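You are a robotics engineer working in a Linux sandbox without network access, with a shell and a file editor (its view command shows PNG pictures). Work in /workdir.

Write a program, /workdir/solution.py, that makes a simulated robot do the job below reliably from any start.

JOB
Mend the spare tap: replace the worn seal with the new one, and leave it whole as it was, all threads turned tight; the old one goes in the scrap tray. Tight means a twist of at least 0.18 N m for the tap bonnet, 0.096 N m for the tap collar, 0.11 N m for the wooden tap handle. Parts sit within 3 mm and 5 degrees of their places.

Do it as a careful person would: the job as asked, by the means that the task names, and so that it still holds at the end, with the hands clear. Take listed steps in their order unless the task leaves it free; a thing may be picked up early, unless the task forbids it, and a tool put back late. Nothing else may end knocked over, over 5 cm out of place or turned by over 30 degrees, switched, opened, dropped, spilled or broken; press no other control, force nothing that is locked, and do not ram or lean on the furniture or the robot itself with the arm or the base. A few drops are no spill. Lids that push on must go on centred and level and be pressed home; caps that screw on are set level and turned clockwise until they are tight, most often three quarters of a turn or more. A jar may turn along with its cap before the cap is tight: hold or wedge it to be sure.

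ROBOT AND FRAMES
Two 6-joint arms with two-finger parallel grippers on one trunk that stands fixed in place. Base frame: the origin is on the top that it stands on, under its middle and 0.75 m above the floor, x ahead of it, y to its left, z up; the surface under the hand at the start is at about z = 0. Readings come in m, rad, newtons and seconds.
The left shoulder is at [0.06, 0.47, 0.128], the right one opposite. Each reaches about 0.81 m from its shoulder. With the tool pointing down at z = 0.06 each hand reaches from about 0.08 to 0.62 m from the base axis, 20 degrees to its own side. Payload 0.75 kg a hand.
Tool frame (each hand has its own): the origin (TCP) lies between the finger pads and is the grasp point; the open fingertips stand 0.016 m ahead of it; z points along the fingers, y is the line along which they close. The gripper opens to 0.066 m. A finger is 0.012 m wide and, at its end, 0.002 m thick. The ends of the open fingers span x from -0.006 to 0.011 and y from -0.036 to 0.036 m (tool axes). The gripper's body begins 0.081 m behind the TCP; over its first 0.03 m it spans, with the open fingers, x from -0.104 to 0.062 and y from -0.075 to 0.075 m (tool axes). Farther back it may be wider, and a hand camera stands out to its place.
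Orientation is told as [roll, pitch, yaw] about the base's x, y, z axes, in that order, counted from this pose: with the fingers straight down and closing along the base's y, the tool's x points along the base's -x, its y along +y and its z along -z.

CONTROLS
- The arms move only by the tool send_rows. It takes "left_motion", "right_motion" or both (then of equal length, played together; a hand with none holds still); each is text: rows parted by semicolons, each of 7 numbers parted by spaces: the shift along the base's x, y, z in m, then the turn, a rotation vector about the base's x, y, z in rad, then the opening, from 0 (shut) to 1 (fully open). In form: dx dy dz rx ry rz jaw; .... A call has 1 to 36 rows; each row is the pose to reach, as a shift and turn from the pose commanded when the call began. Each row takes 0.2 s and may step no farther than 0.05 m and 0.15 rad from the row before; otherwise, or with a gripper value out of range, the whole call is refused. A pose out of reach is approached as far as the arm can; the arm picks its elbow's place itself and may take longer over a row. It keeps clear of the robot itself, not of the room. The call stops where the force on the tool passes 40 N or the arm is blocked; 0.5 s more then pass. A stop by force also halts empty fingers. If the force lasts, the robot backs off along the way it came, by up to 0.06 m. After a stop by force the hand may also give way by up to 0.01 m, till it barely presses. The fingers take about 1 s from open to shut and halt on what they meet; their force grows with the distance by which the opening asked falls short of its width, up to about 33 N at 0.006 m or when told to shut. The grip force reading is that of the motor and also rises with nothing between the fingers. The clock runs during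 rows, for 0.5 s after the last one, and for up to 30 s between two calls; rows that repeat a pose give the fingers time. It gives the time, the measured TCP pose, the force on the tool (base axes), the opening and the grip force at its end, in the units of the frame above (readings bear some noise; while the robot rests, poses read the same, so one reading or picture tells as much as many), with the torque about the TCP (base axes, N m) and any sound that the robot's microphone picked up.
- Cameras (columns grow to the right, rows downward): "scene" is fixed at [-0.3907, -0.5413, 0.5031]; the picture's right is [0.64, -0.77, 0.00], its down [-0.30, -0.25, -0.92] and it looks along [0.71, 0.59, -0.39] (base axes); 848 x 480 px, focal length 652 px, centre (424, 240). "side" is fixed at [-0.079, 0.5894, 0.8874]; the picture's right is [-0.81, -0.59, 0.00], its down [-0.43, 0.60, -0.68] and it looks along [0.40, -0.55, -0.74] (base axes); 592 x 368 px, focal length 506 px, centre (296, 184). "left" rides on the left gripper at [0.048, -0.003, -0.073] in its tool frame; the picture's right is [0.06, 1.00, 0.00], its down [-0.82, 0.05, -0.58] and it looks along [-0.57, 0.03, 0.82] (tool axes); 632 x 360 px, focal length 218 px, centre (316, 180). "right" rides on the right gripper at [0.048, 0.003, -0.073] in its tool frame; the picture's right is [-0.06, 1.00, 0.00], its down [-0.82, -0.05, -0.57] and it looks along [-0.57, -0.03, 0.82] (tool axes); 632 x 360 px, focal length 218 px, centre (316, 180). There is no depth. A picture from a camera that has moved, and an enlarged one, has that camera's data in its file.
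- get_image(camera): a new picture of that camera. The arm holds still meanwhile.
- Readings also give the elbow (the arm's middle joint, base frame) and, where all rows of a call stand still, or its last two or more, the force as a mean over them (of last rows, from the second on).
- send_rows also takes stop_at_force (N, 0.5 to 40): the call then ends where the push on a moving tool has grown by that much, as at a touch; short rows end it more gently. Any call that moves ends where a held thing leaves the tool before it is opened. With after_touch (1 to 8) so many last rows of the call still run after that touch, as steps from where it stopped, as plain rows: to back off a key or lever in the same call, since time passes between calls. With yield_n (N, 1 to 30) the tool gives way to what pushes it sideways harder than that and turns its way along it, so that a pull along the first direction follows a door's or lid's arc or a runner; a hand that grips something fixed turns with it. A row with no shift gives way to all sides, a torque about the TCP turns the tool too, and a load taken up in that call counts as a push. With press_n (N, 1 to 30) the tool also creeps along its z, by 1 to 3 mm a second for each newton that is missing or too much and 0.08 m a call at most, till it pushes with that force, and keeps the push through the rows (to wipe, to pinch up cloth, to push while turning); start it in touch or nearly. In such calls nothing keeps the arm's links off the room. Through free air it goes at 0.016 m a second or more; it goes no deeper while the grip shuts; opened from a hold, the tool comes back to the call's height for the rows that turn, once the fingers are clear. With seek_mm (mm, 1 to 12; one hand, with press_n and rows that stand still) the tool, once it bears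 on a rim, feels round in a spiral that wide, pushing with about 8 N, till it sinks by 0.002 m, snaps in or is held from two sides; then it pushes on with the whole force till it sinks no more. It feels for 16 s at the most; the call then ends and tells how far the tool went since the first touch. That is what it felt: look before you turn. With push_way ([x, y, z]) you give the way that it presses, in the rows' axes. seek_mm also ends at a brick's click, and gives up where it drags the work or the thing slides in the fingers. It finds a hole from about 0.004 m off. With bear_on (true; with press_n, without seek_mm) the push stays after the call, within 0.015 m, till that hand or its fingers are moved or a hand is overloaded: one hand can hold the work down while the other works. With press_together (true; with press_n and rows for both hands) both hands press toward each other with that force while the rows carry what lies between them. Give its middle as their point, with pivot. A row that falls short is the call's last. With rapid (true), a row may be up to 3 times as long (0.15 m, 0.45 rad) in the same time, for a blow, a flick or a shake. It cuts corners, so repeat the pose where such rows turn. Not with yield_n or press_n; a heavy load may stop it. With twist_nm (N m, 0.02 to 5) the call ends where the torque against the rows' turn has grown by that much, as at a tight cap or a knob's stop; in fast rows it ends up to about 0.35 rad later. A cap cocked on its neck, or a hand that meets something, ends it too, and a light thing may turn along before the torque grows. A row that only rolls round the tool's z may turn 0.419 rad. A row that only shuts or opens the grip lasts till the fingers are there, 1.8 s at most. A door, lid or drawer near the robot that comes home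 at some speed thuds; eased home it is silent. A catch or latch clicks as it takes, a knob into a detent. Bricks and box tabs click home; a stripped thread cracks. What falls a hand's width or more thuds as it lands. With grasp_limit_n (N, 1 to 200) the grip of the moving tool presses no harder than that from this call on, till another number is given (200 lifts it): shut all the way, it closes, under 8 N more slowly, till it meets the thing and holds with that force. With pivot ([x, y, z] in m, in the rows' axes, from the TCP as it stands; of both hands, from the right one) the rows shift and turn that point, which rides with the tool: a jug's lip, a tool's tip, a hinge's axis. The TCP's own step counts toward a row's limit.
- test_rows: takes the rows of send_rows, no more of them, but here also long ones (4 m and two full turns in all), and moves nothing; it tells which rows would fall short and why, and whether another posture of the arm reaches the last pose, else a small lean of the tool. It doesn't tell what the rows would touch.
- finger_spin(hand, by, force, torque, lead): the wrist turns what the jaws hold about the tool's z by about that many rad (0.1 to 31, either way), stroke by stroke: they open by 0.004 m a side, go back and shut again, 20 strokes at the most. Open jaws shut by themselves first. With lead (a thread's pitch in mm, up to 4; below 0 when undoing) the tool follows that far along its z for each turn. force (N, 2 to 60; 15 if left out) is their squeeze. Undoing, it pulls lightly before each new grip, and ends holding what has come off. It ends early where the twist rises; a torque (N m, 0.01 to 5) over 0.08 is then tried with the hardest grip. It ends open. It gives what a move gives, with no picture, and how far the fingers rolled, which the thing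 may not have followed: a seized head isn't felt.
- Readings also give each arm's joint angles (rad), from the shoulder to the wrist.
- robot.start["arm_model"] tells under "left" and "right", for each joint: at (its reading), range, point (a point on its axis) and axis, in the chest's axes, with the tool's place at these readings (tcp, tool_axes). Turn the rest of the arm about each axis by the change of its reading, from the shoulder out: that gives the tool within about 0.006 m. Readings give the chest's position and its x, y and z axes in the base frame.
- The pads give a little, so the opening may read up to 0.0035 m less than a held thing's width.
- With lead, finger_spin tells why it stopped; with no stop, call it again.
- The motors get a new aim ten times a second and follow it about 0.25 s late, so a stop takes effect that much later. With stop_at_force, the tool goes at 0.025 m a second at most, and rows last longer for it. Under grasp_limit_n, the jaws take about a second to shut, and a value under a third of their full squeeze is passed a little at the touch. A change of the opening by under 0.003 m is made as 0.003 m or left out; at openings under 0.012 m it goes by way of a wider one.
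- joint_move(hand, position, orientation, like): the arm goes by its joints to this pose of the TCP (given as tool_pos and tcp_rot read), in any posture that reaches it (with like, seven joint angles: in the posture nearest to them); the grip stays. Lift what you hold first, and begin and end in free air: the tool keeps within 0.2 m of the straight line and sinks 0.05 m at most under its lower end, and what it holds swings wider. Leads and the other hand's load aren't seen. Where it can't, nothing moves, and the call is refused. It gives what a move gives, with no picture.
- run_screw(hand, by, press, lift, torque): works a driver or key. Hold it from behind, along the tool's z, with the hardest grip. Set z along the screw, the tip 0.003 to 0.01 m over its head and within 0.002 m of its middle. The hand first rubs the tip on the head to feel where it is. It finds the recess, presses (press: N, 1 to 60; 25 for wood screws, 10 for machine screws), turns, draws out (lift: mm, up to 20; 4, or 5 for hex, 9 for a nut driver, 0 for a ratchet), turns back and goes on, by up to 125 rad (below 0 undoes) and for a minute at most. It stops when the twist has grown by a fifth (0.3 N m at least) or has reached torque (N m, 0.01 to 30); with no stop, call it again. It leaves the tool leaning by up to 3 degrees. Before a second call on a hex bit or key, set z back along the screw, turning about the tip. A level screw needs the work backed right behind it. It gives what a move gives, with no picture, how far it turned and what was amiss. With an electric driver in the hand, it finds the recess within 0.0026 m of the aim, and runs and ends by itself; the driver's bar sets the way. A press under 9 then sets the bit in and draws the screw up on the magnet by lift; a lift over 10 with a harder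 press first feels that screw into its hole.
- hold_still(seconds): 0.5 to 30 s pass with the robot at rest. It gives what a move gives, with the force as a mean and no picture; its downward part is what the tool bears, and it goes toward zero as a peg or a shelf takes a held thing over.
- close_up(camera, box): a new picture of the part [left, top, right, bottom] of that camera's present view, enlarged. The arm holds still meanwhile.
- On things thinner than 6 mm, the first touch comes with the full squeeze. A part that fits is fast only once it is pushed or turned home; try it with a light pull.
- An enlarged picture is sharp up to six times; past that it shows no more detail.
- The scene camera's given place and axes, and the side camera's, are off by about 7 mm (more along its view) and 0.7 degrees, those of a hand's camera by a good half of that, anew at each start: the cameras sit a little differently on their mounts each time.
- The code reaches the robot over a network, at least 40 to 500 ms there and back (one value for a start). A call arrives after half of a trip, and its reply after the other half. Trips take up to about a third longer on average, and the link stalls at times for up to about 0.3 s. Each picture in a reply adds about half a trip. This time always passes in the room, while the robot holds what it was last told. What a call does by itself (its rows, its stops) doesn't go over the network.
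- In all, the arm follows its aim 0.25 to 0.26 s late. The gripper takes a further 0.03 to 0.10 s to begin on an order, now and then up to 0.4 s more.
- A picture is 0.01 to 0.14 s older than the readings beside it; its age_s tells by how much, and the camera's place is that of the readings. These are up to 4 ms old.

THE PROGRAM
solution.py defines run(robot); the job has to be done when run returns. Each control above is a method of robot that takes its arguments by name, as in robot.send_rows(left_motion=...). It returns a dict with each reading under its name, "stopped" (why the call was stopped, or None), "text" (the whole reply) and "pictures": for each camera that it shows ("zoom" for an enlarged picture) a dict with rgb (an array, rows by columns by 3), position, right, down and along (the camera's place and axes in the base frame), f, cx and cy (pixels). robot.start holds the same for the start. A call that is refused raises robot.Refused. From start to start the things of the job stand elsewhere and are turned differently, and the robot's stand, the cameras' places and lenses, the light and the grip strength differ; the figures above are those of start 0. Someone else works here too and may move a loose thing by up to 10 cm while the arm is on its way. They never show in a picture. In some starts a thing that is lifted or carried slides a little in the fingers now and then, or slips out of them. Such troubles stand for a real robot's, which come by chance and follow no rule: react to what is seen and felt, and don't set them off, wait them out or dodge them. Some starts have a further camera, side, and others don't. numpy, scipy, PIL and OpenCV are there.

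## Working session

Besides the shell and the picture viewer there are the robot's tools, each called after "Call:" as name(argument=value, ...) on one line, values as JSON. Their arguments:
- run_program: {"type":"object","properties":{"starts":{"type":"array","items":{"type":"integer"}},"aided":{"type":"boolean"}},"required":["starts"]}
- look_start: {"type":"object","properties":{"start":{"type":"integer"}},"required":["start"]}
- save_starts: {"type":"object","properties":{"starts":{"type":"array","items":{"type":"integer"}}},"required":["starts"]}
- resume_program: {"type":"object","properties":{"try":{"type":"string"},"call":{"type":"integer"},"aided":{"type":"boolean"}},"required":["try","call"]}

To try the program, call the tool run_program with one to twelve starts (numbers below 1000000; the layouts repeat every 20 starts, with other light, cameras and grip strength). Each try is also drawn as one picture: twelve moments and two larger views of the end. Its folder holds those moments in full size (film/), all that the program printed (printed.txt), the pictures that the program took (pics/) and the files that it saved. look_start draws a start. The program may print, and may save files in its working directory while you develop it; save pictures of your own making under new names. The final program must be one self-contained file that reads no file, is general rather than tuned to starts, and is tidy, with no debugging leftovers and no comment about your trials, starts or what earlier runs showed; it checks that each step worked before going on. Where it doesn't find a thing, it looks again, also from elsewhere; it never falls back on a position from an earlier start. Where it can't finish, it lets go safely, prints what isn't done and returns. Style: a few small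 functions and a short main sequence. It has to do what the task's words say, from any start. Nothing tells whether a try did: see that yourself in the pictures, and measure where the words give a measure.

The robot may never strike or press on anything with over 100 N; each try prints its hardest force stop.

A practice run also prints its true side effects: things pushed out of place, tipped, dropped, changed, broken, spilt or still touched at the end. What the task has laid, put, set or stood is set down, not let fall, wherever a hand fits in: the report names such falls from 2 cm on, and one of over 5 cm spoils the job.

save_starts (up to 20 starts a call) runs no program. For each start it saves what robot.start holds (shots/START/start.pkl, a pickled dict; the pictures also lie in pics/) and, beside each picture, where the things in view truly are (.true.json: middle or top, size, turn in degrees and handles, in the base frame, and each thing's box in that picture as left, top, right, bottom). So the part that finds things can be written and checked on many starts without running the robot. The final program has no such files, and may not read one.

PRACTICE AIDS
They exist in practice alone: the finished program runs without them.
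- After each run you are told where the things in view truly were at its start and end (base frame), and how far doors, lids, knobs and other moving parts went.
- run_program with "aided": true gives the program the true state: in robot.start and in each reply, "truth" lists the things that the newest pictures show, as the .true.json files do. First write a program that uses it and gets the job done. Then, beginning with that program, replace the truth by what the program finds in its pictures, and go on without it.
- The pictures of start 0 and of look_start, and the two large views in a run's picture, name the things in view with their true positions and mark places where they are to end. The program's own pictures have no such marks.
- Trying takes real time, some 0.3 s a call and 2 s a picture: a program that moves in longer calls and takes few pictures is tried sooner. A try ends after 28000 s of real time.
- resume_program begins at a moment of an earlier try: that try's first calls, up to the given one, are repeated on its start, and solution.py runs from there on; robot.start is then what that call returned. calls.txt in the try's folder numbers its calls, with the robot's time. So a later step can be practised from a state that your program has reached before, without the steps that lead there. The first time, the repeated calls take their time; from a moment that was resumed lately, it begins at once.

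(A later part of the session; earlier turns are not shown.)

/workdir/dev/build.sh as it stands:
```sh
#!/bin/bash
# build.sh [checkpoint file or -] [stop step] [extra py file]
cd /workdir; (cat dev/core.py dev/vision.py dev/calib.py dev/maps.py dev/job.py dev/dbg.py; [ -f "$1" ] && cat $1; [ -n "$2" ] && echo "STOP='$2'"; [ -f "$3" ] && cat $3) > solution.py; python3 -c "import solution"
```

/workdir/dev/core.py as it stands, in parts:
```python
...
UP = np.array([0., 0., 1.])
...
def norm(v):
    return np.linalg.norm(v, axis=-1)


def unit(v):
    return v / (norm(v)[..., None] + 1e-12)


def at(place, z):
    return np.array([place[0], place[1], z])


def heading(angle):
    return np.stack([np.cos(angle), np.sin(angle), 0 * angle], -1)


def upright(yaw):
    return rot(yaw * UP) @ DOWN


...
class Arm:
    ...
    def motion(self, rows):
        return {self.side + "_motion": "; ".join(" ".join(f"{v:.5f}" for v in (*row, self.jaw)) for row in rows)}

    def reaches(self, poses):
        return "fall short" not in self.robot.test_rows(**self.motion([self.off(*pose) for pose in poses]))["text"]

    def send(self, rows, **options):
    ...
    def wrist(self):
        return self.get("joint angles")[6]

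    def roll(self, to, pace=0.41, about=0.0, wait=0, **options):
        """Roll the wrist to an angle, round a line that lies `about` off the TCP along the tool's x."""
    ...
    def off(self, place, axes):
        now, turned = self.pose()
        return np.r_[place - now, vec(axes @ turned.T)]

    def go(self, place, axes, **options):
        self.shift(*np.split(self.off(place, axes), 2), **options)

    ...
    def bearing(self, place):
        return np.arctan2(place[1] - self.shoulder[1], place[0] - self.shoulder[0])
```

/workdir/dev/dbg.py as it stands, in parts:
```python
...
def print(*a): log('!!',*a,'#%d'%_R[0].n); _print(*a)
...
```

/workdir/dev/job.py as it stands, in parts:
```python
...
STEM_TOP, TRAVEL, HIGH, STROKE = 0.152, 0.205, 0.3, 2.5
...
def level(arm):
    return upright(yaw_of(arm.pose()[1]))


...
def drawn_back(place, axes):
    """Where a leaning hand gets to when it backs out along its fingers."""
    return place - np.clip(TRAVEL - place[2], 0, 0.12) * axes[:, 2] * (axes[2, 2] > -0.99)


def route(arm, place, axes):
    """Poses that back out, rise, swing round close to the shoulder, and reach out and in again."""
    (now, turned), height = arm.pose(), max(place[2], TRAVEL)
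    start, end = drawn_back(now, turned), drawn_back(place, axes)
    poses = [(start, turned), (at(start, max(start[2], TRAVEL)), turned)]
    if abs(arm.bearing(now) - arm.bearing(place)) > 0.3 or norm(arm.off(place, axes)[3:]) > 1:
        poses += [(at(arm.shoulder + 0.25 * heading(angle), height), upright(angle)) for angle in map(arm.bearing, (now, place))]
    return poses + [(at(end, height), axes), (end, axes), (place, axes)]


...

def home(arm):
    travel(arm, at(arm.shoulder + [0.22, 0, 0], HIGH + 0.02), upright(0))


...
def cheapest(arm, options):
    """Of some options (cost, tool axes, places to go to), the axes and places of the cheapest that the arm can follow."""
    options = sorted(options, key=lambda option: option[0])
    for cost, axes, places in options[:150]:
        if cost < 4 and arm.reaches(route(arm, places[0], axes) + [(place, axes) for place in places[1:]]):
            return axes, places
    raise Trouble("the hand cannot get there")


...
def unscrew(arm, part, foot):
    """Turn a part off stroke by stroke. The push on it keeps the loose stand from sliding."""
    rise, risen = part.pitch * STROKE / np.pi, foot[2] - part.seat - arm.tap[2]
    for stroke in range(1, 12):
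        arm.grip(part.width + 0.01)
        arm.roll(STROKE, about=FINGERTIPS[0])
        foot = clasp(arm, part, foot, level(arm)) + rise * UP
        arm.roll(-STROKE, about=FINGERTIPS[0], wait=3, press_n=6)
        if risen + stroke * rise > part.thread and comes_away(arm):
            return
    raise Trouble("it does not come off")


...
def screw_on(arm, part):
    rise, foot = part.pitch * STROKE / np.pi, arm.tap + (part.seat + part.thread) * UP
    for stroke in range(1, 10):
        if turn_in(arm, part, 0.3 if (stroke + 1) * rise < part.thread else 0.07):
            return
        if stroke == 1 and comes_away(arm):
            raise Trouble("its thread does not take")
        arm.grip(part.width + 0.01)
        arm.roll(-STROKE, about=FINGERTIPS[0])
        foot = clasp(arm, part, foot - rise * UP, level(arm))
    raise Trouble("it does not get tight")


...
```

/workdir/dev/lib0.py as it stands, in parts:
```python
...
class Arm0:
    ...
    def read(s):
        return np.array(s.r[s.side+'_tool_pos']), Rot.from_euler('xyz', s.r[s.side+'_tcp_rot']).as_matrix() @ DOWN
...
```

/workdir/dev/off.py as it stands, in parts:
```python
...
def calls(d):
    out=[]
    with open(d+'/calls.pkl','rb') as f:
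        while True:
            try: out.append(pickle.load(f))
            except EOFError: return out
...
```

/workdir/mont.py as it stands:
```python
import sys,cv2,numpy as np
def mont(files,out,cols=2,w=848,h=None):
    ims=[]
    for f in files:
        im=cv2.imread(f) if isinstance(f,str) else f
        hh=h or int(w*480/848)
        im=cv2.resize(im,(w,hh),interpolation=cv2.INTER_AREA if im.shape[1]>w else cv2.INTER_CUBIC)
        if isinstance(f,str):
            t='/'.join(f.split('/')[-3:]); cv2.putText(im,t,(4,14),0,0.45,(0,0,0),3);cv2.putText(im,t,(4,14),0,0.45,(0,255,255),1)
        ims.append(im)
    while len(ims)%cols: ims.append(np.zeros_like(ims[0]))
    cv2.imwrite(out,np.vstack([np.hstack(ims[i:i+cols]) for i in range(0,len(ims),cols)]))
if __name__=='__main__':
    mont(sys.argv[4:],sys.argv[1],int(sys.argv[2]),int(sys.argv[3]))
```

```bash
cd /workdir; cat dev/dbg.py; cat dev/off.py; cat dev/lg.sh dev/c.py dev/sv.py dev/moves.py; df -h /workdir | tail -1; ls runs | tail -20
```

```text
import pickle, time, base64, zlib, traceback, sys
np.set_printoptions(precision=4, suppress=True, linewidth=200)
def log(*a):
    with open('log.txt','a') as f: _print(*a,file=f)
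_print=print
def print(*a): log('!!',*a,'#%d'%_R[0].n); _print(*a)
_n=[0]; _step=['']; STATE=None; STOP=None; FAULT=None; _R=[None]; _W={}
def keep(name,v,**kw):
    _n[0]+=1
    d={k:x for k,x in vars(v).items() if k in('f','centre','place','axes','tool','gap')}; d.update(kw)
    d['jpg']=cv2.imencode('.jpg',v.rgb[...,::-1],[1,93])[1]
    pickle.dump(d,open('v%03d_%s.pkl'%(_n[0],name),'wb')); return v
def truth(r):
    return {t['name']:t for t in r.get('truth',[])}
def tl(robot,*names):
    return ' '.join('%s %s %s/%s'%(n.split()[-1] if 'seal' not in n else n.replace(' seal',''),(np.array(t.get('centre',t.get('top')))*1000).round().astype(int).tolist(),t['yaw'],t.get('tilt')) for n,t in robot.T.items() if any(n.endswith(k) for k in names))
def who():
    f,out=sys._getframe(2),[]
    while f and f.f_code.co_name!='persist':
        if f.f_code.co_name not in('shift','go','nudge','<genexpr>','sight','g'): out.append(f.f_code.co_name)
        f=f.f_back
    return '<'.join(out[:3])
_send=Arm.send
def send(arm,rows,**kw):
    w=who()
    if FAULT: FAULT(arm,w,rows)
    try: _send(arm,rows,**kw)
    finally:
        p,R=arm.pose()
        log(' .',w,'#%d'%arm.robot.n,'p',(p*1000).round(1),'t',np.degrees(R[:2,2]).round(1),'gap %.1f'%(arm.get('finger_gap')*1000),'F',arm.get('force'),'T',arm.get('torque')[2],'q6 %.2f'%arm.wrist(),arm.stopped[:70],*[l[:60] for l in arm.reply['text'].split('\n') if 'heard' in l or 'out of reach' in l])
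Arm.send=send
class Proxy:
    def __init__(s,robot,n=0): s._r,s.n,s.start,s.Refused=robot,n,robot.start,robot.Refused; s.T=truth(robot.start)
    def __getattr__(s,k):
        def f(**kw):
            s.n+=1; r=getattr(s._r,k)(**kw); s.T.update(truth(r)); s.clock=r.get('clock',0)
            with open('calls.pkl','ab') as f: pickle.dump((s.n,k,kw,{a:b for a,b in r.items() if a!='pictures'}),f)
            return r
        return f
PARTS={p.name:p for p in(WORN,SEAL,WASHER,BONNET,COLLAR,HANDLE)}
def _slim(p): return dict(p,rgb=np.zeros((*p['rgb'].shape[:2],0),np.uint8))
def _enc(v):
    if isinstance(v,Part): return ('PART',v.name)
    if isinstance(v,np.ndarray) and v.ndim==3 and v.size>1e5: return ('IMG',cv2.imencode('.jpg',v,[1,92])[1])
    if isinstance(v,np.ndarray) and v.ndim==2 and v.size>1e5: return ('RED',np.clip(v,0,255).astype(np.uint8))
    if isinstance(v,list): return [_enc(x) for x in v]
    if isinstance(v,dict): return {_enc(k):_enc(x) for k,x in v.items()}
    return v
def _dec(v):
    if isinstance(v,tuple) and len(v)==2 and isinstance(v[0],str): return PARTS[v[1]] if v[0]=='PART' else cv2.imdecode(v[1],1) if v[0]=='IMG' else v[1].astype(np.float32)
    if isinstance(v,list): return [_dec(x) for x in v]
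    if isinstance(v,dict): return {_dec(k):_dec(x) for k,x in v.items()}
    return v
def checkpoint(k,name,attempt):
    arms={}
    for arm in _W.values():
        d={a:_enc(v) for a,v in vars(arm).items() if a not in('robot','picture','reply')}
        d['picture']=_slim(arm.picture); d['reply']={a:v for a,v in arm.reply.items() if a not in('pictures','arm_model','truth','text')}; arms[arm.side]=d
    robot=_R[0]
    open('cp_%02d%s_%s_call%d.txt'%(k,'r'*attempt,name,robot.n),'w').write("STATE='%s'\n"%base64.b64encode(zlib.compress(pickle.dumps((k,attempt,arms,robot.n,{c:_slim(p) for c,p in robot.start['pictures'].items()},robot.T)))).decode())
_k=[0,0,0]
_persist,_finish,_let_go,_pick=persist,finish,let_go,pick
def finish(arm,part):
    if _k[0]>=_k[1]: _finish(arm,part)
def let_go(arm,part):
    if sys._getframe(1).f_code.co_name=='persist': checkpoint(_k[0],_step[0],1)
    _let_go(arm,part)
def pick(arm,part):
    if _k[2]: _k[2]=0; raise Trouble('resumed')
    _pick(arm,part); log('   picked',tl(arm.robot,'stand',part.name.split()[-1]))
def persist(arm,step,part):
    _k[0]+=1
    if _k[0]<_k[1]: return True
    _step[0]=step.__name__+'_'+part.name.split()[-1]
    if _step[0]==STOP: raise SystemExit
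    checkpoint(_k[0],_step[0],0)
    log('==',_step[0],'call',arm.robot.n,'t',arm.reply['clock'])
    try: return _persist(arm,step,part)
    finally: log('   truth',tl(arm.robot,'stand',part.name.split()[-1]))
_fit=fit
def fit(views,shape,guess,span,axes=np.eye(3),lean=0.0):
    p,A,sc=_fit(views,shape,guess,span,axes,lean)
    w=who()
    if len(views)<3:
        if len(views)>1: keep(_step[0],views[1],shape=shape,fit=p,fit_axes=A,guess=guess,score=sc,who=w,span=span)
        keep(_step[0],views[0],shape=shape,fit=p,fit_axes=A,guess=guess,score=sc,who=w,span=span)
        log('    fit v%03d'%_n[0],w.split('<')[0],(p*1000).round(1),'d',((p-guess)*1000).round(1),'s %.2f'%sc,'tool',(views[0].tool[1].T@(p-views[0].tool[0])*1000).round(1),np.degrees(A[:2,2]).round(1) if lean else '')
    return p,A,sc
_take_stock=take_stock
def take_stock(arm,part):
    try: _take_stock(arm,part)
    finally: cv2.imwrite('map%d_%s.png'%(arm.robot.n,arm.side),arm.ground[...,::-1]); log('   stock',[p.name for p in arm.stack],arm.tap,arm.tray)
_Worker=Worker
def Worker(robot,side,stack):
    if not STATE: arm=_Worker(robot,side,stack)
    else:
        k,attempt,arms,robot.n,cams,robot.T=pickle.loads(zlib.decompress(base64.b64decode(STATE)))
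        robot.start=dict(robot.start,pictures=cams); _k[1]=k; _k[2]=attempt
        arm=_Worker.__new__(_Worker); vars(arm).update(_dec(arms[side])); arm.robot=robot; stack[:]=arm.stack; arm.stack=stack
    _W[side]=arm; return arm
_run=run
def run(robot):
    _R[0]=Proxy(robot)
    try: _run(_R[0]); log('== end',_R[0].n)
    except SystemExit: print('stopped')
    except Exception: log(traceback.format_exc()); print(traceback.format_exc()[-400:])
import glob,sys,json
for f in ('core','vision','calib','maps','job'): exec(open('/workdir/dev/%s.py'%f).read())
import pickle,time
np.set_printoptions(precision=4, suppress=True, linewidth=200)
sys.path.insert(0,'/workdir')
from mont import mont
log=print
def lv(f):
    v=View.__new__(View); vars(v).update(pickle.load(open(f,'rb'))); v.name=f
    if hasattr(v,'jpg'): v.rgb=cv2.imdecode(v.jpg,1)[...,::-1].copy()
    if not hasattr(v,'gap'): v.gap=.066
    return v
def lvs(p): return [lv(f) for f in sorted(glob.glob(p+'.pkl'))]
def draw(v,shape,p,axes=np.eye(3),im=None,col=(255,0,255),k=1):
    if im is None: im=cv2.resize(np.ascontiguousarray(v.rgb[...,::-1]),None,fx=k,fy=k,interpolation=cv2.INTER_CUBIC)
    pts,_=outline(shape,(v.place-p)@axes)
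    pts=pts[v.shows(p+pts@axes.T)]
    for u in v.pixel(p+pts@axes.T): cv2.circle(im,tuple(int(round(x*16)) for x in np.clip((u+.5)*k-.5,-1e4,1e4)),16,col,-1,cv2.LINE_AA,4)
    return im
def true0(s):
    T={}
    for f in glob.glob('/workdir/shots/%d/pics/*.true.json'%(s%20)):
        for t in json.load(open(f))['things']: T[t['name']]=t
    return T
def calls(d):
    out=[]
    with open(d+'/calls.pkl','rb') as f:
        while True:
            try: out.append(pickle.load(f))
            except EOFError: return out
def show(v):
    im=draw(v,v.shape,v.fit,v.fit_axes) if hasattr(v,'fit') else np.ascontiguousarray(v.rgb[...,::-1])
    t='/'.join(v.name.split('/')[-2:])[:-4]+(' %.2f'%v.score if hasattr(v,'score') else '')
    cv2.putText(im,t,(4,18),0,0.6,(0,0,0),4);cv2.putText(im,t,(4,18),0,0.6,(0,255,255),1);return im
class _Rb: pass
def picture(d,name):
    p=json.load(open('%s/pics/%s.json'%(d,name))); p['rgb']=cv2.imread('%s/pics/%s.png'%(d,name))[...,::-1].copy(); return p
def sweeps(d):
    """[(arm, shots, first call)] for each sweep of a run"""
    rb=_Rb(); rb.start=pickle.load(open('/workdir/shots/0/start.pkl','rb')); rb.start=dict(rb.start,pictures={s:picture(d,'000_'+s) for s in('left','right')})
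    names=sorted((f.split('/')[-1][:-5] for f in glob.glob(d+'/pics/*.json') if '/000_' not in f),key=lambda s:int(s.split('_')[0]))
    C=calls(d); out=[]; cur=[]; i=0; arms={}
    for n,k,kw,r in C:
        if k=='send_rows': last=r
        if k in('get_image','close_up'):
            name=names[i]; i+=1
            if k=='get_image':
                if cur and n!=cur[-1][0]+2: cur=[]
                cur.append((n,kw['camera'],name,last))
                if len(cur)==len(SURVEY): out.append(cur); cur=[]
    res=[]
    for cur in out:
        side=cur[0][1]; shots=[]
        if side not in arms: arms[side]=Worker(rb,side,[])
        arm=arms[side]
        for n,_,name,r in cur:
            arm.reply=r; p=picture(d,name)
            if not shots and not hasattr(arm,'m0'):
                place,axes=arm.reading(); arm.mount=arm.m0=axes.T@(p['position']-place),axes.T@camera_axes(p)
            shots.append((p,arm.jacobian()))
        res.append((arm,shots,cur[0][0],arm.get('finger_gap')))
    return res
#!/bin/bash
cat "$@" | sed -E "s/np.float64//g; s/array//g; s/stopped in row ([0-9]*) \((right|left) hand\): /STOP\1 /; s/['()]//g; s/, /,/g; s/\[ +/[/g; s/ +\]/]/g; s/\. / /g; s/\.\]/]/g" | tr -s ' ' | cut -c1-${W:-200}
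exec(open('/workdir/dev/off.py').read())
def dump(d,a,b,side='right'):
    for n,k,kw,r in calls(d):
        if a<=n<=b:
            if k!='send_rows': print(n,k); continue
            m=kw.get(side+'_motion','')
            print(n,'t%.1f'%r['clock'],'rows',m.count(';')+1,'p',(np.array(r[side+'_tool_pos'])*1000).round().astype(int),'gap',r[side+'_finger_gap'],'g',r[side+'_grasp_force'],'F',r[side+'_force'],(r['stopped'] or '')[:150],'|'.join(l for l in r['text'].split('\n') if 'sound' in l or 'hear' in l))
# sv.py cols width run n n n [run n n]  -> /tmp/m.jpg
exec(open('/workdir/dev/off.py').read())
ims=[]
for a in sys.argv[3:]:
    if '_' in a: d=a
    else:
        lo,hi=(a.split('-')*2)[:2]
        for n in range(int(lo),int(hi)+1): ims+=[show(v) for v in lvs('/workdir/runs/%s/v%03d_*'%(d,n))]
mont(ims,'/tmp/m.jpg',int(sys.argv[1]),int(sys.argv[2]))
exec(open('/workdir/dev/off.py').read())
for d in sorted(glob.glob('/workdir/runs/'+sys.argv[1])):
    try: C=calls(d)
    except Exception: continue
    last={}; out=[]; carried=[]
    for n,k,kw,r in C:
        for s in('left','right'):
            if s+'_finger_gap' in r and r[s+'_grasp_force']>5: carried.append((n,np.array(r[s+'_tool_pos'])))
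        for t in r.get('truth',[]):
            p=np.array(t.get('centre',t.get('top')))
            if t['name'] in last and p[2]>-.1:
                m,q=last[t['name']]
                if norm(p-q)>.012 and not any(m-3<=c<=n and norm(x-q)<.06 for c,x in carried[-400:]): out.append('%s #%d-%d %s->%s'%(t['name'],m,n,q,p))
            last[t['name']]=n,p
    if out: print(d[14:],out)
/dev/vda        252G  2.9G   79G   4% /
026_start106
026_start107
026_start108
026_start109
026_start110
026_start111
027_start100
027_start102
027_start103
027_start109
027_start110
027_start112
027_start113
027_start114
027_start115
027_start116
027_start117
027_start118
028_start0
029_start103
```

```bash
cd /workdir; dev/build.sh
```

```text
(no output)
```

Call:
run_program(starts=[119,104,111], aided=true)

```text
start 119: the program ran to its end; ended at 219 s after 514 calls; force stops 0; side effects: tap handle is still touched; picture: runs/030_start119/film.png
truly, at the start (base frame, m): spare tap stand middle [0.346, -0.071, 0.076], turned -36.0 degrees; new seal middle [0.293, -0.306, 0.027], turned -82.0 degrees; tap bonnet middle [0.346, -0.071, 0.117], turned -36.0 degrees; tap collar middle [0.346, -0.071, 0.14], turned -36.0 degrees; wooden tap handle middle [0.346, -0.071, 0.193], turned -36.0 degrees; tap scrap top [0.318, 0.133, 0.004], turned -100.0 degrees; scrap tray middle [0.318, 0.133, 0.013], turned -100.0 degrees; seal board middle [0.293, -0.306, 0.017], turned -82.0 degrees; spare tap leaflet middle [0.597, -0.063, 0.133], turned -84.0 degrees
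truly, at the end (base frame, m): spare tap stand middle [0.346, -0.071, 0.076], turned -36.0 degrees; new seal middle [0.293, -0.306, 0.027], turned -82.0 degrees; tap bonnet middle [0.346, -0.071, 0.117], turned -36.0 degrees; tap collar middle [0.346, -0.071, 0.14], turned -36.0 degrees; wooden tap handle middle [0.346, -0.071, 0.213], turned -129.0 degrees; tap scrap top [0.318, 0.133, 0.004], turned -100.0 degrees; spare tap leaflet middle [0.597, -0.063, 0.133], turned -84.0 degrees; scrap tray middle [0.318, 0.133, 0.013], turned -100.0 degrees; seal board middle [0.293, -0.306, 0.017], turned -82.0 degrees
handle: the hand cannot get there
handle: the hand cannot get there
handle: the hand cannot get there
handle: the hand cannot get there
handle: the hand cannot get there
handle: the hand cannot get there
handle: the hand cannot get there
handle: the hand cannot get there
handle: the hand cannot get there
handle: the hand cannot get there
Not done: park the handle; park the collar; park the bonnet; park the washer; scrap the worn seal; mount the new seal; mount the washer; mount the bonnet; mount the collar; mount the handle
right arm: the hand cannot get there
right arm: the hand cannot get there
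right arm: the hand cannot get there

start 104: the program ran to its end; ended at 206 s after 493 calls; force stops 0; side effects: tap handle is still touched; picture: runs/030_start104/film.png
truly, at the start (base frame, m): spare tap stand middle [0.166, -0.066, 0.076], turned -55.0 degrees; new seal middle [0.095, -0.314, 0.027], turned -102.0 degrees; tap bonnet middle [0.166, -0.066, 0.117], turned -55.0 degrees; tap collar middle [0.166, -0.066, 0.14], turned -55.0 degrees; wooden tap handle middle [0.166, -0.066, 0.193], turned -55.0 degrees; tap scrap top [0.131, 0.139, 0.004], turned -86.0 degrees; spare tap leaflet middle [0.393, -0.054, 0.133], turned -88.0 degrees; scrap tray middle [0.131, 0.139, 0.013], turned -86.0 degrees; seal board middle [0.095, -0.314, 0.017], turned -102.0 degrees
truly, at the end (base frame, m): spare tap stand middle [0.166, -0.066, 0.076], turned -55.0 degrees; new seal middle [0.095, -0.314, 0.027], turned -102.0 degrees; tap bonnet middle [0.166, -0.066, 0.117], turned -55.0 degrees; tap collar middle [0.166, -0.066, 0.14], turned -55.0 degrees; wooden tap handle middle [0.166, -0.066, 0.21], turned -151.0 degrees; tap scrap top [0.131, 0.139, 0.004], turned -86.0 degrees; spare tap leaflet middle [0.393, -0.054, 0.133], turned -88.0 degrees; scrap tray middle [0.131, 0.139, 0.013], turned -86.0 degrees; seal board middle [0.095, -0.314, 0.017], turned -102.0 degrees
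handle: the hand cannot get there
handle: the hand cannot get there
handle: the hand cannot get there
handle: the hand cannot get there
handle: the hand cannot get there
handle: the hand cannot get there
handle: the hand cannot get there
handle: the hand cannot get there
handle: the hand cannot get there
handle: the hand cannot get there
Not done: park the handle; park the collar; park the bonnet; park the washer; scrap the worn seal; mount the new seal; mount the washer; mount the bonnet; mount the collar; mount the handle
right arm: the hand cannot get there
right arm: the hand cannot get there
right arm: the hand cannot get there

start 111: the program ran to its end; ended at 299 s after 497 calls; force stops 0; side effects: tap handle is still touched; picture: runs/030_start111/film.png
truly, at the start (base frame, m): spare tap stand middle [0.149, -0.143, 0.076], turned -93.0 degrees; new seal middle [0.161, -0.322, 0.027], turned -63.0 degrees; tap bonnet middle [0.149, -0.143, 0.117], turned -93.0 degrees; tap collar middle [0.149, -0.143, 0.14], turned -93.0 degrees; wooden tap handle middle [0.149, -0.143, 0.193], turned -93.0 degrees; tap scrap top [0.248, 0.179, 0.004], turned -106.0 degrees; seal board middle [0.161, -0.322, 0.017], turned -63.0 degrees; spare tap leaflet middle [0.492, -0.091, 0.133], turned -83.0 degrees; scrap tray middle [0.248, 0.179, 0.013], turned -106.0 degrees
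truly, at the end (base frame, m): spare tap stand middle [0.149, -0.143, 0.076], turned -93.0 degrees; new seal middle [0.161, -0.322, 0.027], turned -63.0 degrees; tap bonnet middle [0.149, -0.143, 0.117], turned -93.0 degrees; tap collar middle [0.149, -0.143, 0.14], turned -93.0 degrees; wooden tap handle middle [0.149, -0.143, 0.21], turned 165.0 degrees; tap scrap top [0.248, 0.179, 0.004], turned -106.0 degrees; seal board middle [0.161, -0.322, 0.017], turned -63.0 degrees; spare tap leaflet middle [0.492, -0.091, 0.133], turned -83.0 degrees; scrap tray middle [0.248, 0.179, 0.013], turned -106.0 degrees
handle: the hand cannot get there
handle: the hand cannot get there
handle: the hand cannot get there
handle: the hand cannot get there
handle: the hand cannot get there
handle: the hand cannot get there
handle: the hand cannot get there
handle: the hand cannot get there
handle: the hand cannot get there
handle: the hand cannot get there
Not done: park the handle; park the collar; park the bonnet; park the washer; scrap the worn seal; mount the new seal; mount the washer; mount the bonnet; mount the collar; mount the handle
right arm: the hand cannot get there
right arm: the hand cannot get there
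right arm: the hand cannot get there
```

```bash
cd /workdir; python3 - <<'E'
exec(open('/workdir/dev/off.py').read())
C=calls('runs/030_start119')
t=[c for c in C if c[1]=='test_rows']
print(len(t))
for n,k,kw,r in t[:8]:
    print(n,kw,r['text'][:600])
    print()
E
```

```text
378
45 {'right_motion': '0.00000 0.00000 0.00000 0.00000 0.00000 0.00000 1.00000; 0.00000 0.00000 0.00000 0.00000 0.00000 0.00000 1.00000; 0.11997 0.05570 -0.03191 -0.36891 0.69549 -0.15569 1.00000; 0.11997 0.05570 -0.03191 -0.36891 0.69549 -0.15569 1.00000; 0.11997 0.05570 -0.03191 -0.36891 0.69549 -0.15569 1.00000; 0.11997 0.05570 -0.08691 -0.36891 0.69549 -0.15569 1.00000; 0.14927 0.09622 -0.11691 -0.36891 0.69549 -0.15569 1.00000'} every row is in reach

138 {'right_motion': '0.00000 0.00000 0.00000 0.00000 0.00000 0.00000 0.00000; 0.00000 0.00000 0.00000 0.00000 0.00000 0.00000 0.00000; -0.14068 -0.19614 -0.00157 0.00414 0.01425 -2.49451 0.00000; -0.03639 -0.39909 -0.00157 -0.01112 -0.01178 2.84082 0.00000; 0.15677 -0.39893 -0.00157 -0.00092 -0.01022 2.84000 0.00000; 0.15677 -0.39893 -0.12554 -0.00092 -0.01022 2.84000 0.00000; 0.15677 -0.39893 -0.12554 -0.00092 -0.01022 2.84000 0.00000; 0.15677 -0.39893 -0.16554 -0.00092 -0.01022 2.84000 0.00000'} right hand would fall short: row 4, 5, 6, 7, 8 (row 4: joint 6 at its end (1 is at the shoulder); short by 0.118 m and 2.74 rad; another posture of the arm reaches the last pose)

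139 {'right_motion': '0.00000 0.00000 0.00000 0.00000 0.00000 0.00000 0.00000; 0.00000 0.00000 0.00000 0.00000 0.00000 0.00000 0.00000; -0.14068 -0.19614 -0.00157 0.00414 0.01425 -2.49451 0.00000; -0.03639 -0.39874 -0.00157 -0.01112 -0.01179 2.84222 0.00000; 0.15664 -0.39831 -0.00157 0.00011 -0.01088 3.04000 0.00000; 0.15664 -0.39831 -0.12554 0.00011 -0.01088 3.04000 0.00000; 0.15664 -0.39831 -0.12554 0.00011 -0.01088 3.04000 0.00000; 0.15664 -0.39831 -0.16554 0.00011 -0.01088 3.04000 0.00000'} right hand would fall short: row 4, 5, 6, 7, 8 (row 4: joint 6 at its end (1 is at the shoulder); short by 0.118 m and 2.74 rad; another posture of the arm reaches the last pose)

140 {'right_motion': '0.00000 0.00000 0.00000 0.00000 0.00000 0.00000 0.00000; 0.00000 0.00000 0.00000 0.00000 0.00000 0.00000 0.00000; -0.14068 -0.19614 -0.00157 0.00414 0.01425 -2.49451 0.00000; -0.03639 -0.39945 -0.00157 -0.01112 -0.01177 2.83938 0.00000; 0.15678 -0.39957 -0.00157 -0.00184 -0.00956 2.64001 0.00000; 0.15678 -0.39957 -0.12554 -0.00184 -0.00956 2.64001 0.00000; 0.15678 -0.39957 -0.12554 -0.00184 -0.00956 2.64001 0.00000; 0.15678 -0.39957 -0.16554 -0.00184 -0.00956 2.64001 0.00000'} right hand would fall short: row 4, 5, 6, 7, 8 (row 4: joint 6 at its end (1 is at the shoulder); short by 0.118 m and 2.74 rad; another posture of the arm reaches the last pose)

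141 {'right_motion': '0.00000 0.00000 0.00000 0.00000 0.00000 0.00000 0.00000; 0.00000 0.00000 0.00000 0.00000 0.00000 0.00000 0.00000; -0.14068 -0.19614 -0.00157 0.00414 0.01425 -2.49451 0.00000; -0.03639 -0.39980 -0.00157 -0.01113 -0.01176 2.83797 0.00000; 0.15666 -0.40019 -0.00157 -0.00265 -0.00890 2.44001 0.00000; 0.15666 -0.40019 -0.12554 -0.00265 -0.00890 2.44001 0.00000; 0.15666 -0.40019 -0.12554 -0.00265 -0.00890 2.44001 0.00000; 0.15666 -0.40019 -0.16554 -0.00265 -0.00890 2.44001 0.00000'} right hand would fall short: row 4, 5, 6, 7, 8 (row 4: joint 6 at its end (1 is at the shoulder); short by 0.119 m and 2.74 rad; another posture of the arm reaches the last pose)

142 {'right_motion': '0.00000 0.00000 0.00000 0.00000 0.00000 0.00000 0.00000; 0.00000 0.00000 0.00000 0.00000 0.00000 0.00000 0.00000; -0.14068 -0.19614 -0.00157 0.00414 0.01425 -2.49451 0.00000; -0.03639 -0.39841 -0.00157 -0.01111 -0.01180 2.84353 0.00000; 0.15638 -0.39773 -0.00157 -0.00120 0.01082 -3.04315 0.00000; 0.15638 -0.39773 -0.12554 -0.00120 0.01082 -3.04315 0.00000; 0.15638 -0.39773 -0.12554 -0.00120 0.01082 -3.04315 0.00000; 0.15638 -0.39773 -0.16554 -0.00120 0.01082 -3.04315 0.00000'} right hand would fall short: row 4, 5 (row 4: joint 6 at its end (1 is at the shoulder); short by 0.118 m and 2.74 rad; another posture of the arm reaches the last pose)

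143 {'right_motion': '0.00000 0.00000 0.00000 0.00000 0.00000 0.00000 0.00000; 0.00000 0.00000 0.00000 0.00000 0.00000 0.00000 0.00000; -0.14068 -0.19614 -0.00157 0.00414 0.01425 -2.49451 0.00000; -0.03639 -0.40013 -0.00157 -0.01113 -0.01174 2.83664 0.00000; 0.15642 -0.40078 -0.00157 -0.00338 -0.00823 2.24001 0.00000; 0.15642 -0.40078 -0.12554 -0.00338 -0.00823 2.24001 0.00000; 0.15642 -0.40078 -0.12554 -0.00338 -0.00823 2.24001 0.00000; 0.15642 -0.40078 -0.16554 -0.00338 -0.00823 2.24001 0.00000'} right hand would fall short: row 4, 5, 6, 7, 8 (row 4: joint 6 at its end (1 is at the shoulder); short by 0.119 m and 2.74 rad; another posture of the arm reaches the last pose)

144 {'right_motion': '0.00000 0.00000 0.00000 0.00000 0.00000 0.00000 0.00000; 0.00000 0.00000 0.00000 0.00000 0.00000 0.00000 0.00000; -0.14068 -0.19614 -0.00157 0.00414 0.01425 -2.49451 0.00000; -0.03639 -0.39811 -0.00157 -0.01111 -0.01182 2.84471 0.00000; 0.15602 -0.39721 -0.00157 -0.00214 0.01005 -2.84315 0.00000; 0.15602 -0.39721 -0.12554 -0.00214 0.01005 -2.84315 0.00000; 0.15602 -0.39721 -0.12554 -0.00214 0.01005 -2.84315 0.00000; 0.15602 -0.39721 -0.16554 -0.00214 0.01005 -2.84315 0.00000'} right hand would fall short: row 4, 5 (row 4: joint 6 at its end (1 is at the shoulder); short by 0.118 m and 2.74 rad; another posture of the arm reaches the last pose)
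```

```bash
cd /workdir; python3 - <<'E'
import re
s=open('dev/job.py').read()
a=s.index('def route(arm'); b=s.index('def home(arm)')
s=s[:a]+'''def follow(arm, poses):
    for pose in poses:
        if norm(arm.off(*pose)) > 0.015:
            arm.go(*pose)


def rise(arm):
    """Back out, go up to the height for travelling and unwind the wrist."""
    place, axes = arm.pose()
    back = drawn_back(place, axes)
    follow(arm, [(back, axes), (at(back, max(back[2], TRAVEL)), axes)])
    if abs(arm.wrist()) > 1 and axes[2, 2] < -0.99:
        arm.roll(0)


def route(arm, place, axes):
    """Poses that swing round close to the shoulder, reach out, and come in along the fingers."""
    now, height, end = arm.pose()[0], max(place[2], TRAVEL), drawn_back(place, axes)
    poses = [(at(end, height), axes), (end, axes), (place, axes)]
    if abs(arm.bearing(now) - arm.bearing(place)) < 0.3 and norm(arm.off(place, axes)[3:]) < 1:
        return poses
    return [(at(arm.shoulder + 0.25 * heading(angle), height), upright(angle)) for angle in map(arm.bearing, (now, place))] + poses


def travel(arm, place, axes):
    rise(arm)
    follow(arm, route(arm, place, axes))


'''+s[b:]
s=s.replace('''    options = sorted(options, key=lambda option: option[0])
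    for cost, axes, places in options[:150]:''','''    rise(arm)
    for cost, axes, places in sorted(options, key=lambda option: option[0])[:150]:''')
s=s.replace("rise, risen = part.pitch","lead, risen = part.pitch").replace("level(arm)) + rise * UP","level(arm)) + lead * UP").replace("risen + stroke * rise >","risen + stroke * lead >")
s=s.replace("rise, foot = part.pitch","lead, foot = part.pitch").replace("(stroke + 1) * rise <","(stroke + 1) * lead <").replace("foot - rise * UP","foot - lead * UP")
open('dev/job.py','w').write(s)
s=open('dev/core.py').read()
s=s.replace('''        return "fall short" not in self.robot.test_rows(**self.motion([self.off(*pose) for pose in poses]))["text"]
''','''        """Whether the arm can follow some poses, turning the short way from each to the next."""
        rows = [np.zeros(6)]
        for pose in poses:
            row = self.off(*pose)
            rows.append(min(row, row - 2 * np.pi * np.r_[0, 0, 0, unit(row[3:])], key=lambda way: norm(way - rows[-1])))
        return "fall short" not in self.robot.test_rows(**self.motion(rows))["text"]
''')
open('dev/core.py','w').write(s)
E
grep -n "rise\b" dev/job.py; dev/build.sh
```

```text
110:def rise(arm):
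129:    rise(arm)
177:    rise(arm)
```

Call:
run_program(starts=[119,104,111], aided=true)

```text
start 119: the program ran to its end; ended at 1144 s after 950 calls; force stops 0; side effects: none; picture: runs/031_start119/film.png
truly, at the start (base frame, m): spare tap stand middle [0.346, -0.071, 0.076], turned -36.0 degrees; new seal middle [0.293, -0.306, 0.027], turned -82.0 degrees; tap bonnet middle [0.346, -0.071, 0.117], turned -36.0 degrees; tap collar middle [0.346, -0.071, 0.14], turned -36.0 degrees; wooden tap handle middle [0.346, -0.071, 0.193], turned -36.0 degrees; tap scrap top [0.318, 0.133, 0.004], turned -100.0 degrees; scrap tray middle [0.318, 0.133, 0.013], turned -100.0 degrees; seal board middle [0.293, -0.306, 0.017], turned -82.0 degrees; spare tap leaflet middle [0.597, -0.063, 0.133], turned -84.0 degrees
truly, at the end (base frame, m): spare tap stand middle [0.346, -0.071, 0.076], turned -36.0 degrees; new seal middle [0.346, -0.072, 0.115], turned 80.0 degrees; friction washer middle [0.346, -0.071, 0.121], turned 107.0 degrees; tap bonnet middle [0.346, -0.071, 0.117], turned 13.0 degrees; tap collar middle [0.346, -0.071, 0.14], turned 20.0 degrees; wooden tap handle middle [0.346, -0.071, 0.193], turned -141.0 degrees; worn seal middle [0.313, 0.126, 0.007], turned -28.0 degrees; tap scrap top [0.318, 0.133, 0.004], turned -100.0 degrees; seal board middle [0.294, -0.305, 0.017], turned -82.0 degrees

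start 104: the program ran to its end; ended at 1681 s after 1382 calls; force stops 0; side effects: none; picture: runs/031_start104/film.png
truly, at the start (base frame, m): spare tap stand middle [0.166, -0.066, 0.076], turned -55.0 degrees; new seal middle [0.095, -0.314, 0.027], turned -102.0 degrees; tap bonnet middle [0.166, -0.066, 0.117], turned -55.0 degrees; tap collar middle [0.166, -0.066, 0.14], turned -55.0 degrees; wooden tap handle middle [0.166, -0.066, 0.193], turned -55.0 degrees; tap scrap top [0.131, 0.139, 0.004], turned -86.0 degrees; spare tap leaflet middle [0.393, -0.054, 0.133], turned -88.0 degrees; scrap tray middle [0.131, 0.139, 0.013], turned -86.0 degrees; seal board middle [0.095, -0.314, 0.017], turned -102.0 degrees
truly, at the end (base frame, m): spare tap stand middle [0.166, -0.066, 0.076], turned -55.0 degrees; new seal middle [0.167, -0.066, 0.115], turned 39.0 degrees; friction washer middle [0.167, -0.066, 0.121], turned -130.0 degrees; tap bonnet middle [0.166, -0.066, 0.117], turned -4.0 degrees; tap collar middle [0.166, -0.066, 0.14], turned 4.0 degrees; wooden tap handle middle [0.166, -0.066, 0.193], turned -171.0 degrees; worn seal middle [0.13, 0.141, 0.007], turned -54.0 degrees; tap scrap top [0.131, 0.139, 0.004], turned -86.0 degrees; seal board middle [0.094, -0.314, 0.017], turned -102.0 degrees
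washer: not seen where it should be
washer: the held thing left the tool
handle: the held thing left the tool
handle: the held thing left the tool
handle: the held thing left the tool

start 111: the program ran to its end; ended at 1312 s after 930 calls; force stops 0; side effects: none; picture: runs/031_start111/film.png
truly, at the start (base frame, m): spare tap stand middle [0.149, -0.143, 0.076], turned -93.0 degrees; new seal middle [0.161, -0.322, 0.027], turned -63.0 degrees; tap bonnet middle [0.149, -0.143, 0.117], turned -93.0 degrees; tap collar middle [0.149, -0.143, 0.14], turned -93.0 degrees; wooden tap handle middle [0.149, -0.143, 0.193], turned -93.0 degrees; tap scrap top [0.248, 0.179, 0.004], turned -106.0 degrees; seal board middle [0.161, -0.322, 0.017], turned -63.0 degrees; spare tap leaflet middle [0.492, -0.091, 0.133], turned -83.0 degrees; scrap tray middle [0.248, 0.179, 0.013], turned -106.0 degrees
truly, at the end (base frame, m): spare tap stand middle [0.149, -0.143, 0.076], turned -93.0 degrees; new seal middle [0.149, -0.144, 0.115], turned 101.0 degrees; tap bonnet middle [0.149, -0.143, 0.117], turned -35.0 degrees; tap collar middle [0.149, -0.143, 0.14], turned -31.0 degrees; wooden tap handle middle [0.149, -0.143, 0.193], turned 169.0 degrees; worn seal middle [0.244, 0.176, 0.007], turned -70.0 degrees; tap scrap top [0.248, 0.179, 0.004], turned -106.0 degrees; seal board middle [0.161, -0.322, 0.017], turned -63.0 degrees; scrap tray middle [0.248, 0.179, 0.013], turned -106.0 degrees
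```

```bash
cd /workdir; ls runs/031_start104 | head -5; grep -E '^(==|!!|   stock|   picked|   truth)' runs/031_start104/log.txt | cut -c1-220
```

```text
calls.pkl
calls.txt
cp_01_park_handle_call9.txt
cp_02_park_collar_call138.txt
cp_03_park_bonnet_call213.txt
== park_handle call 9 t 15.4
   stock ['worn seal', 'washer', 'bonnet', 'collar', 'handle'] [ 0.164  -0.0603 -0.0022] None
   picked stand [166, -66, 76] -55.0/0 handle [165, -68, 211] -153.0/1
   truth stand [166, -66, 76] -55.0/0 handle [488, -482, 47] -13.0/1
== park_collar call 138 t 181.6
   picked stand [166, -66, 76] -55.0/0 collar [166, -66, 165] 0.0/1
   truth stand [166, -66, 76] -55.0/0 collar [327, -478, 6] 142.0/0
== park_bonnet call 213 t 280.2
   picked stand [166, -66, 76] -55.0/0 bonnet [166, -67, 174] 0.0/1
   truth stand [166, -66, 76] -55.0/0 bonnet [343, -409, 11] 156.0/0
== park_washer call 308 t 394.6
   picked stand [166, -66, 76] -55.0/0 washer [166, -65, 162] -55.0/1
   truth stand [166, -66, 76] -55.0/0 washer [306, -545, 3] -147.0/0
== scrap_seal call 361 t 9.4
   stock ['worn seal'] [ 0.1624 -0.0704 -0.0021] [0.128 0.136 0.004]
   picked stand [166, -66, 76] -55.0/0 new [95, -314, 27] -102.0/0 worn [165, -66, 163] -55.0/1
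   truth stand [166, -66, 76] -55.0/0 new [95, -314, 27] -102.0/0 worn [130, 141, 7] -54.0/0
== mount_seal call 465 t 449.9
   picked stand [166, -66, 76] -55.0/0 new [95, -315, 39] -102.0/1 worn [130, 141, 7] -54.0/0
   truth stand [166, -66, 76] -55.0/0 new [167, -67, 115] 38.0/0 worn [130, 141, 7] -54.0/0
== mount_washer call 535 t 620.0
!! washer: not seen where it should be #558
   stock ['new seal'] [ 0.1642 -0.0624 -0.003 ] None
   picked stand [166, -66, 76] -55.0/0 washer [375, -566, 16] -146.0/1
!! washer: the held thing left the tool #637
   stock ['new seal'] [ 0.1644 -0.0627 -0.003 ] None
   picked stand [166, -66, 76] -55.0/0 washer [95, -224, 15] 94.0/180
   truth stand [166, -66, 76] -55.0/0 washer [167, -67, 121] -131.0/180
== mount_bonnet call 744 t 843.9
   picked stand [166, -66, 76] -55.0/0 bonnet [343, -410, 22] 156.0/0
   truth stand [166, -66, 76] -55.0/0 bonnet [166, -66, 117] -4.0/0
== mount_collar call 855 t 996.9
   picked stand [166, -66, 76] -55.0/0 collar [328, -478, 19] 142.0/0
   truth stand [166, -66, 76] -55.0/0 collar [166, -66, 140] 4.0/0
== mount_handle call 954 t 1133.6
   picked stand [166, -66, 76] -55.0/0 handle [488, -483, 60] -13.0/0
!! handle: the held thing left the tool #990
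   stock ['new seal', 'washer', 'bonnet', 'collar'] [ 0.1636 -0.0612 -0.003 ] None
   picked stand [166, -66, 76] -55.0/0 handle [283, -250, 25] 33.0/86
!! handle: the held thing left the tool #1068
   stock ['new seal', 'washer', 'bonnet', 'collar'] [ 0.1644 -0.062  -0.003 ] None
   picked stand [166, -66, 76] -55.0/0 handle [277, -252, 26] 31.0/85
   picked stand [166, -66, 76] -55.0/0 handle [488, -479, 59] 13.0/1
!! handle: the held thing left the tool #1195
   stock ['new seal', 'washer', 'bonnet', 'collar'] [ 0.1637 -0.0615 -0.003 ] None
   picked stand [166, -66, 76] -55.0/0 handle [263, -338, 25] 17.0/85
   picked stand [166, -66, 76] -55.0/0 handle [485, -480, 63] -36.0/1
   truth stand [166, -66, 76] -55.0/0 handle [166, -66, 193] -171.0/0
== end 1382
```

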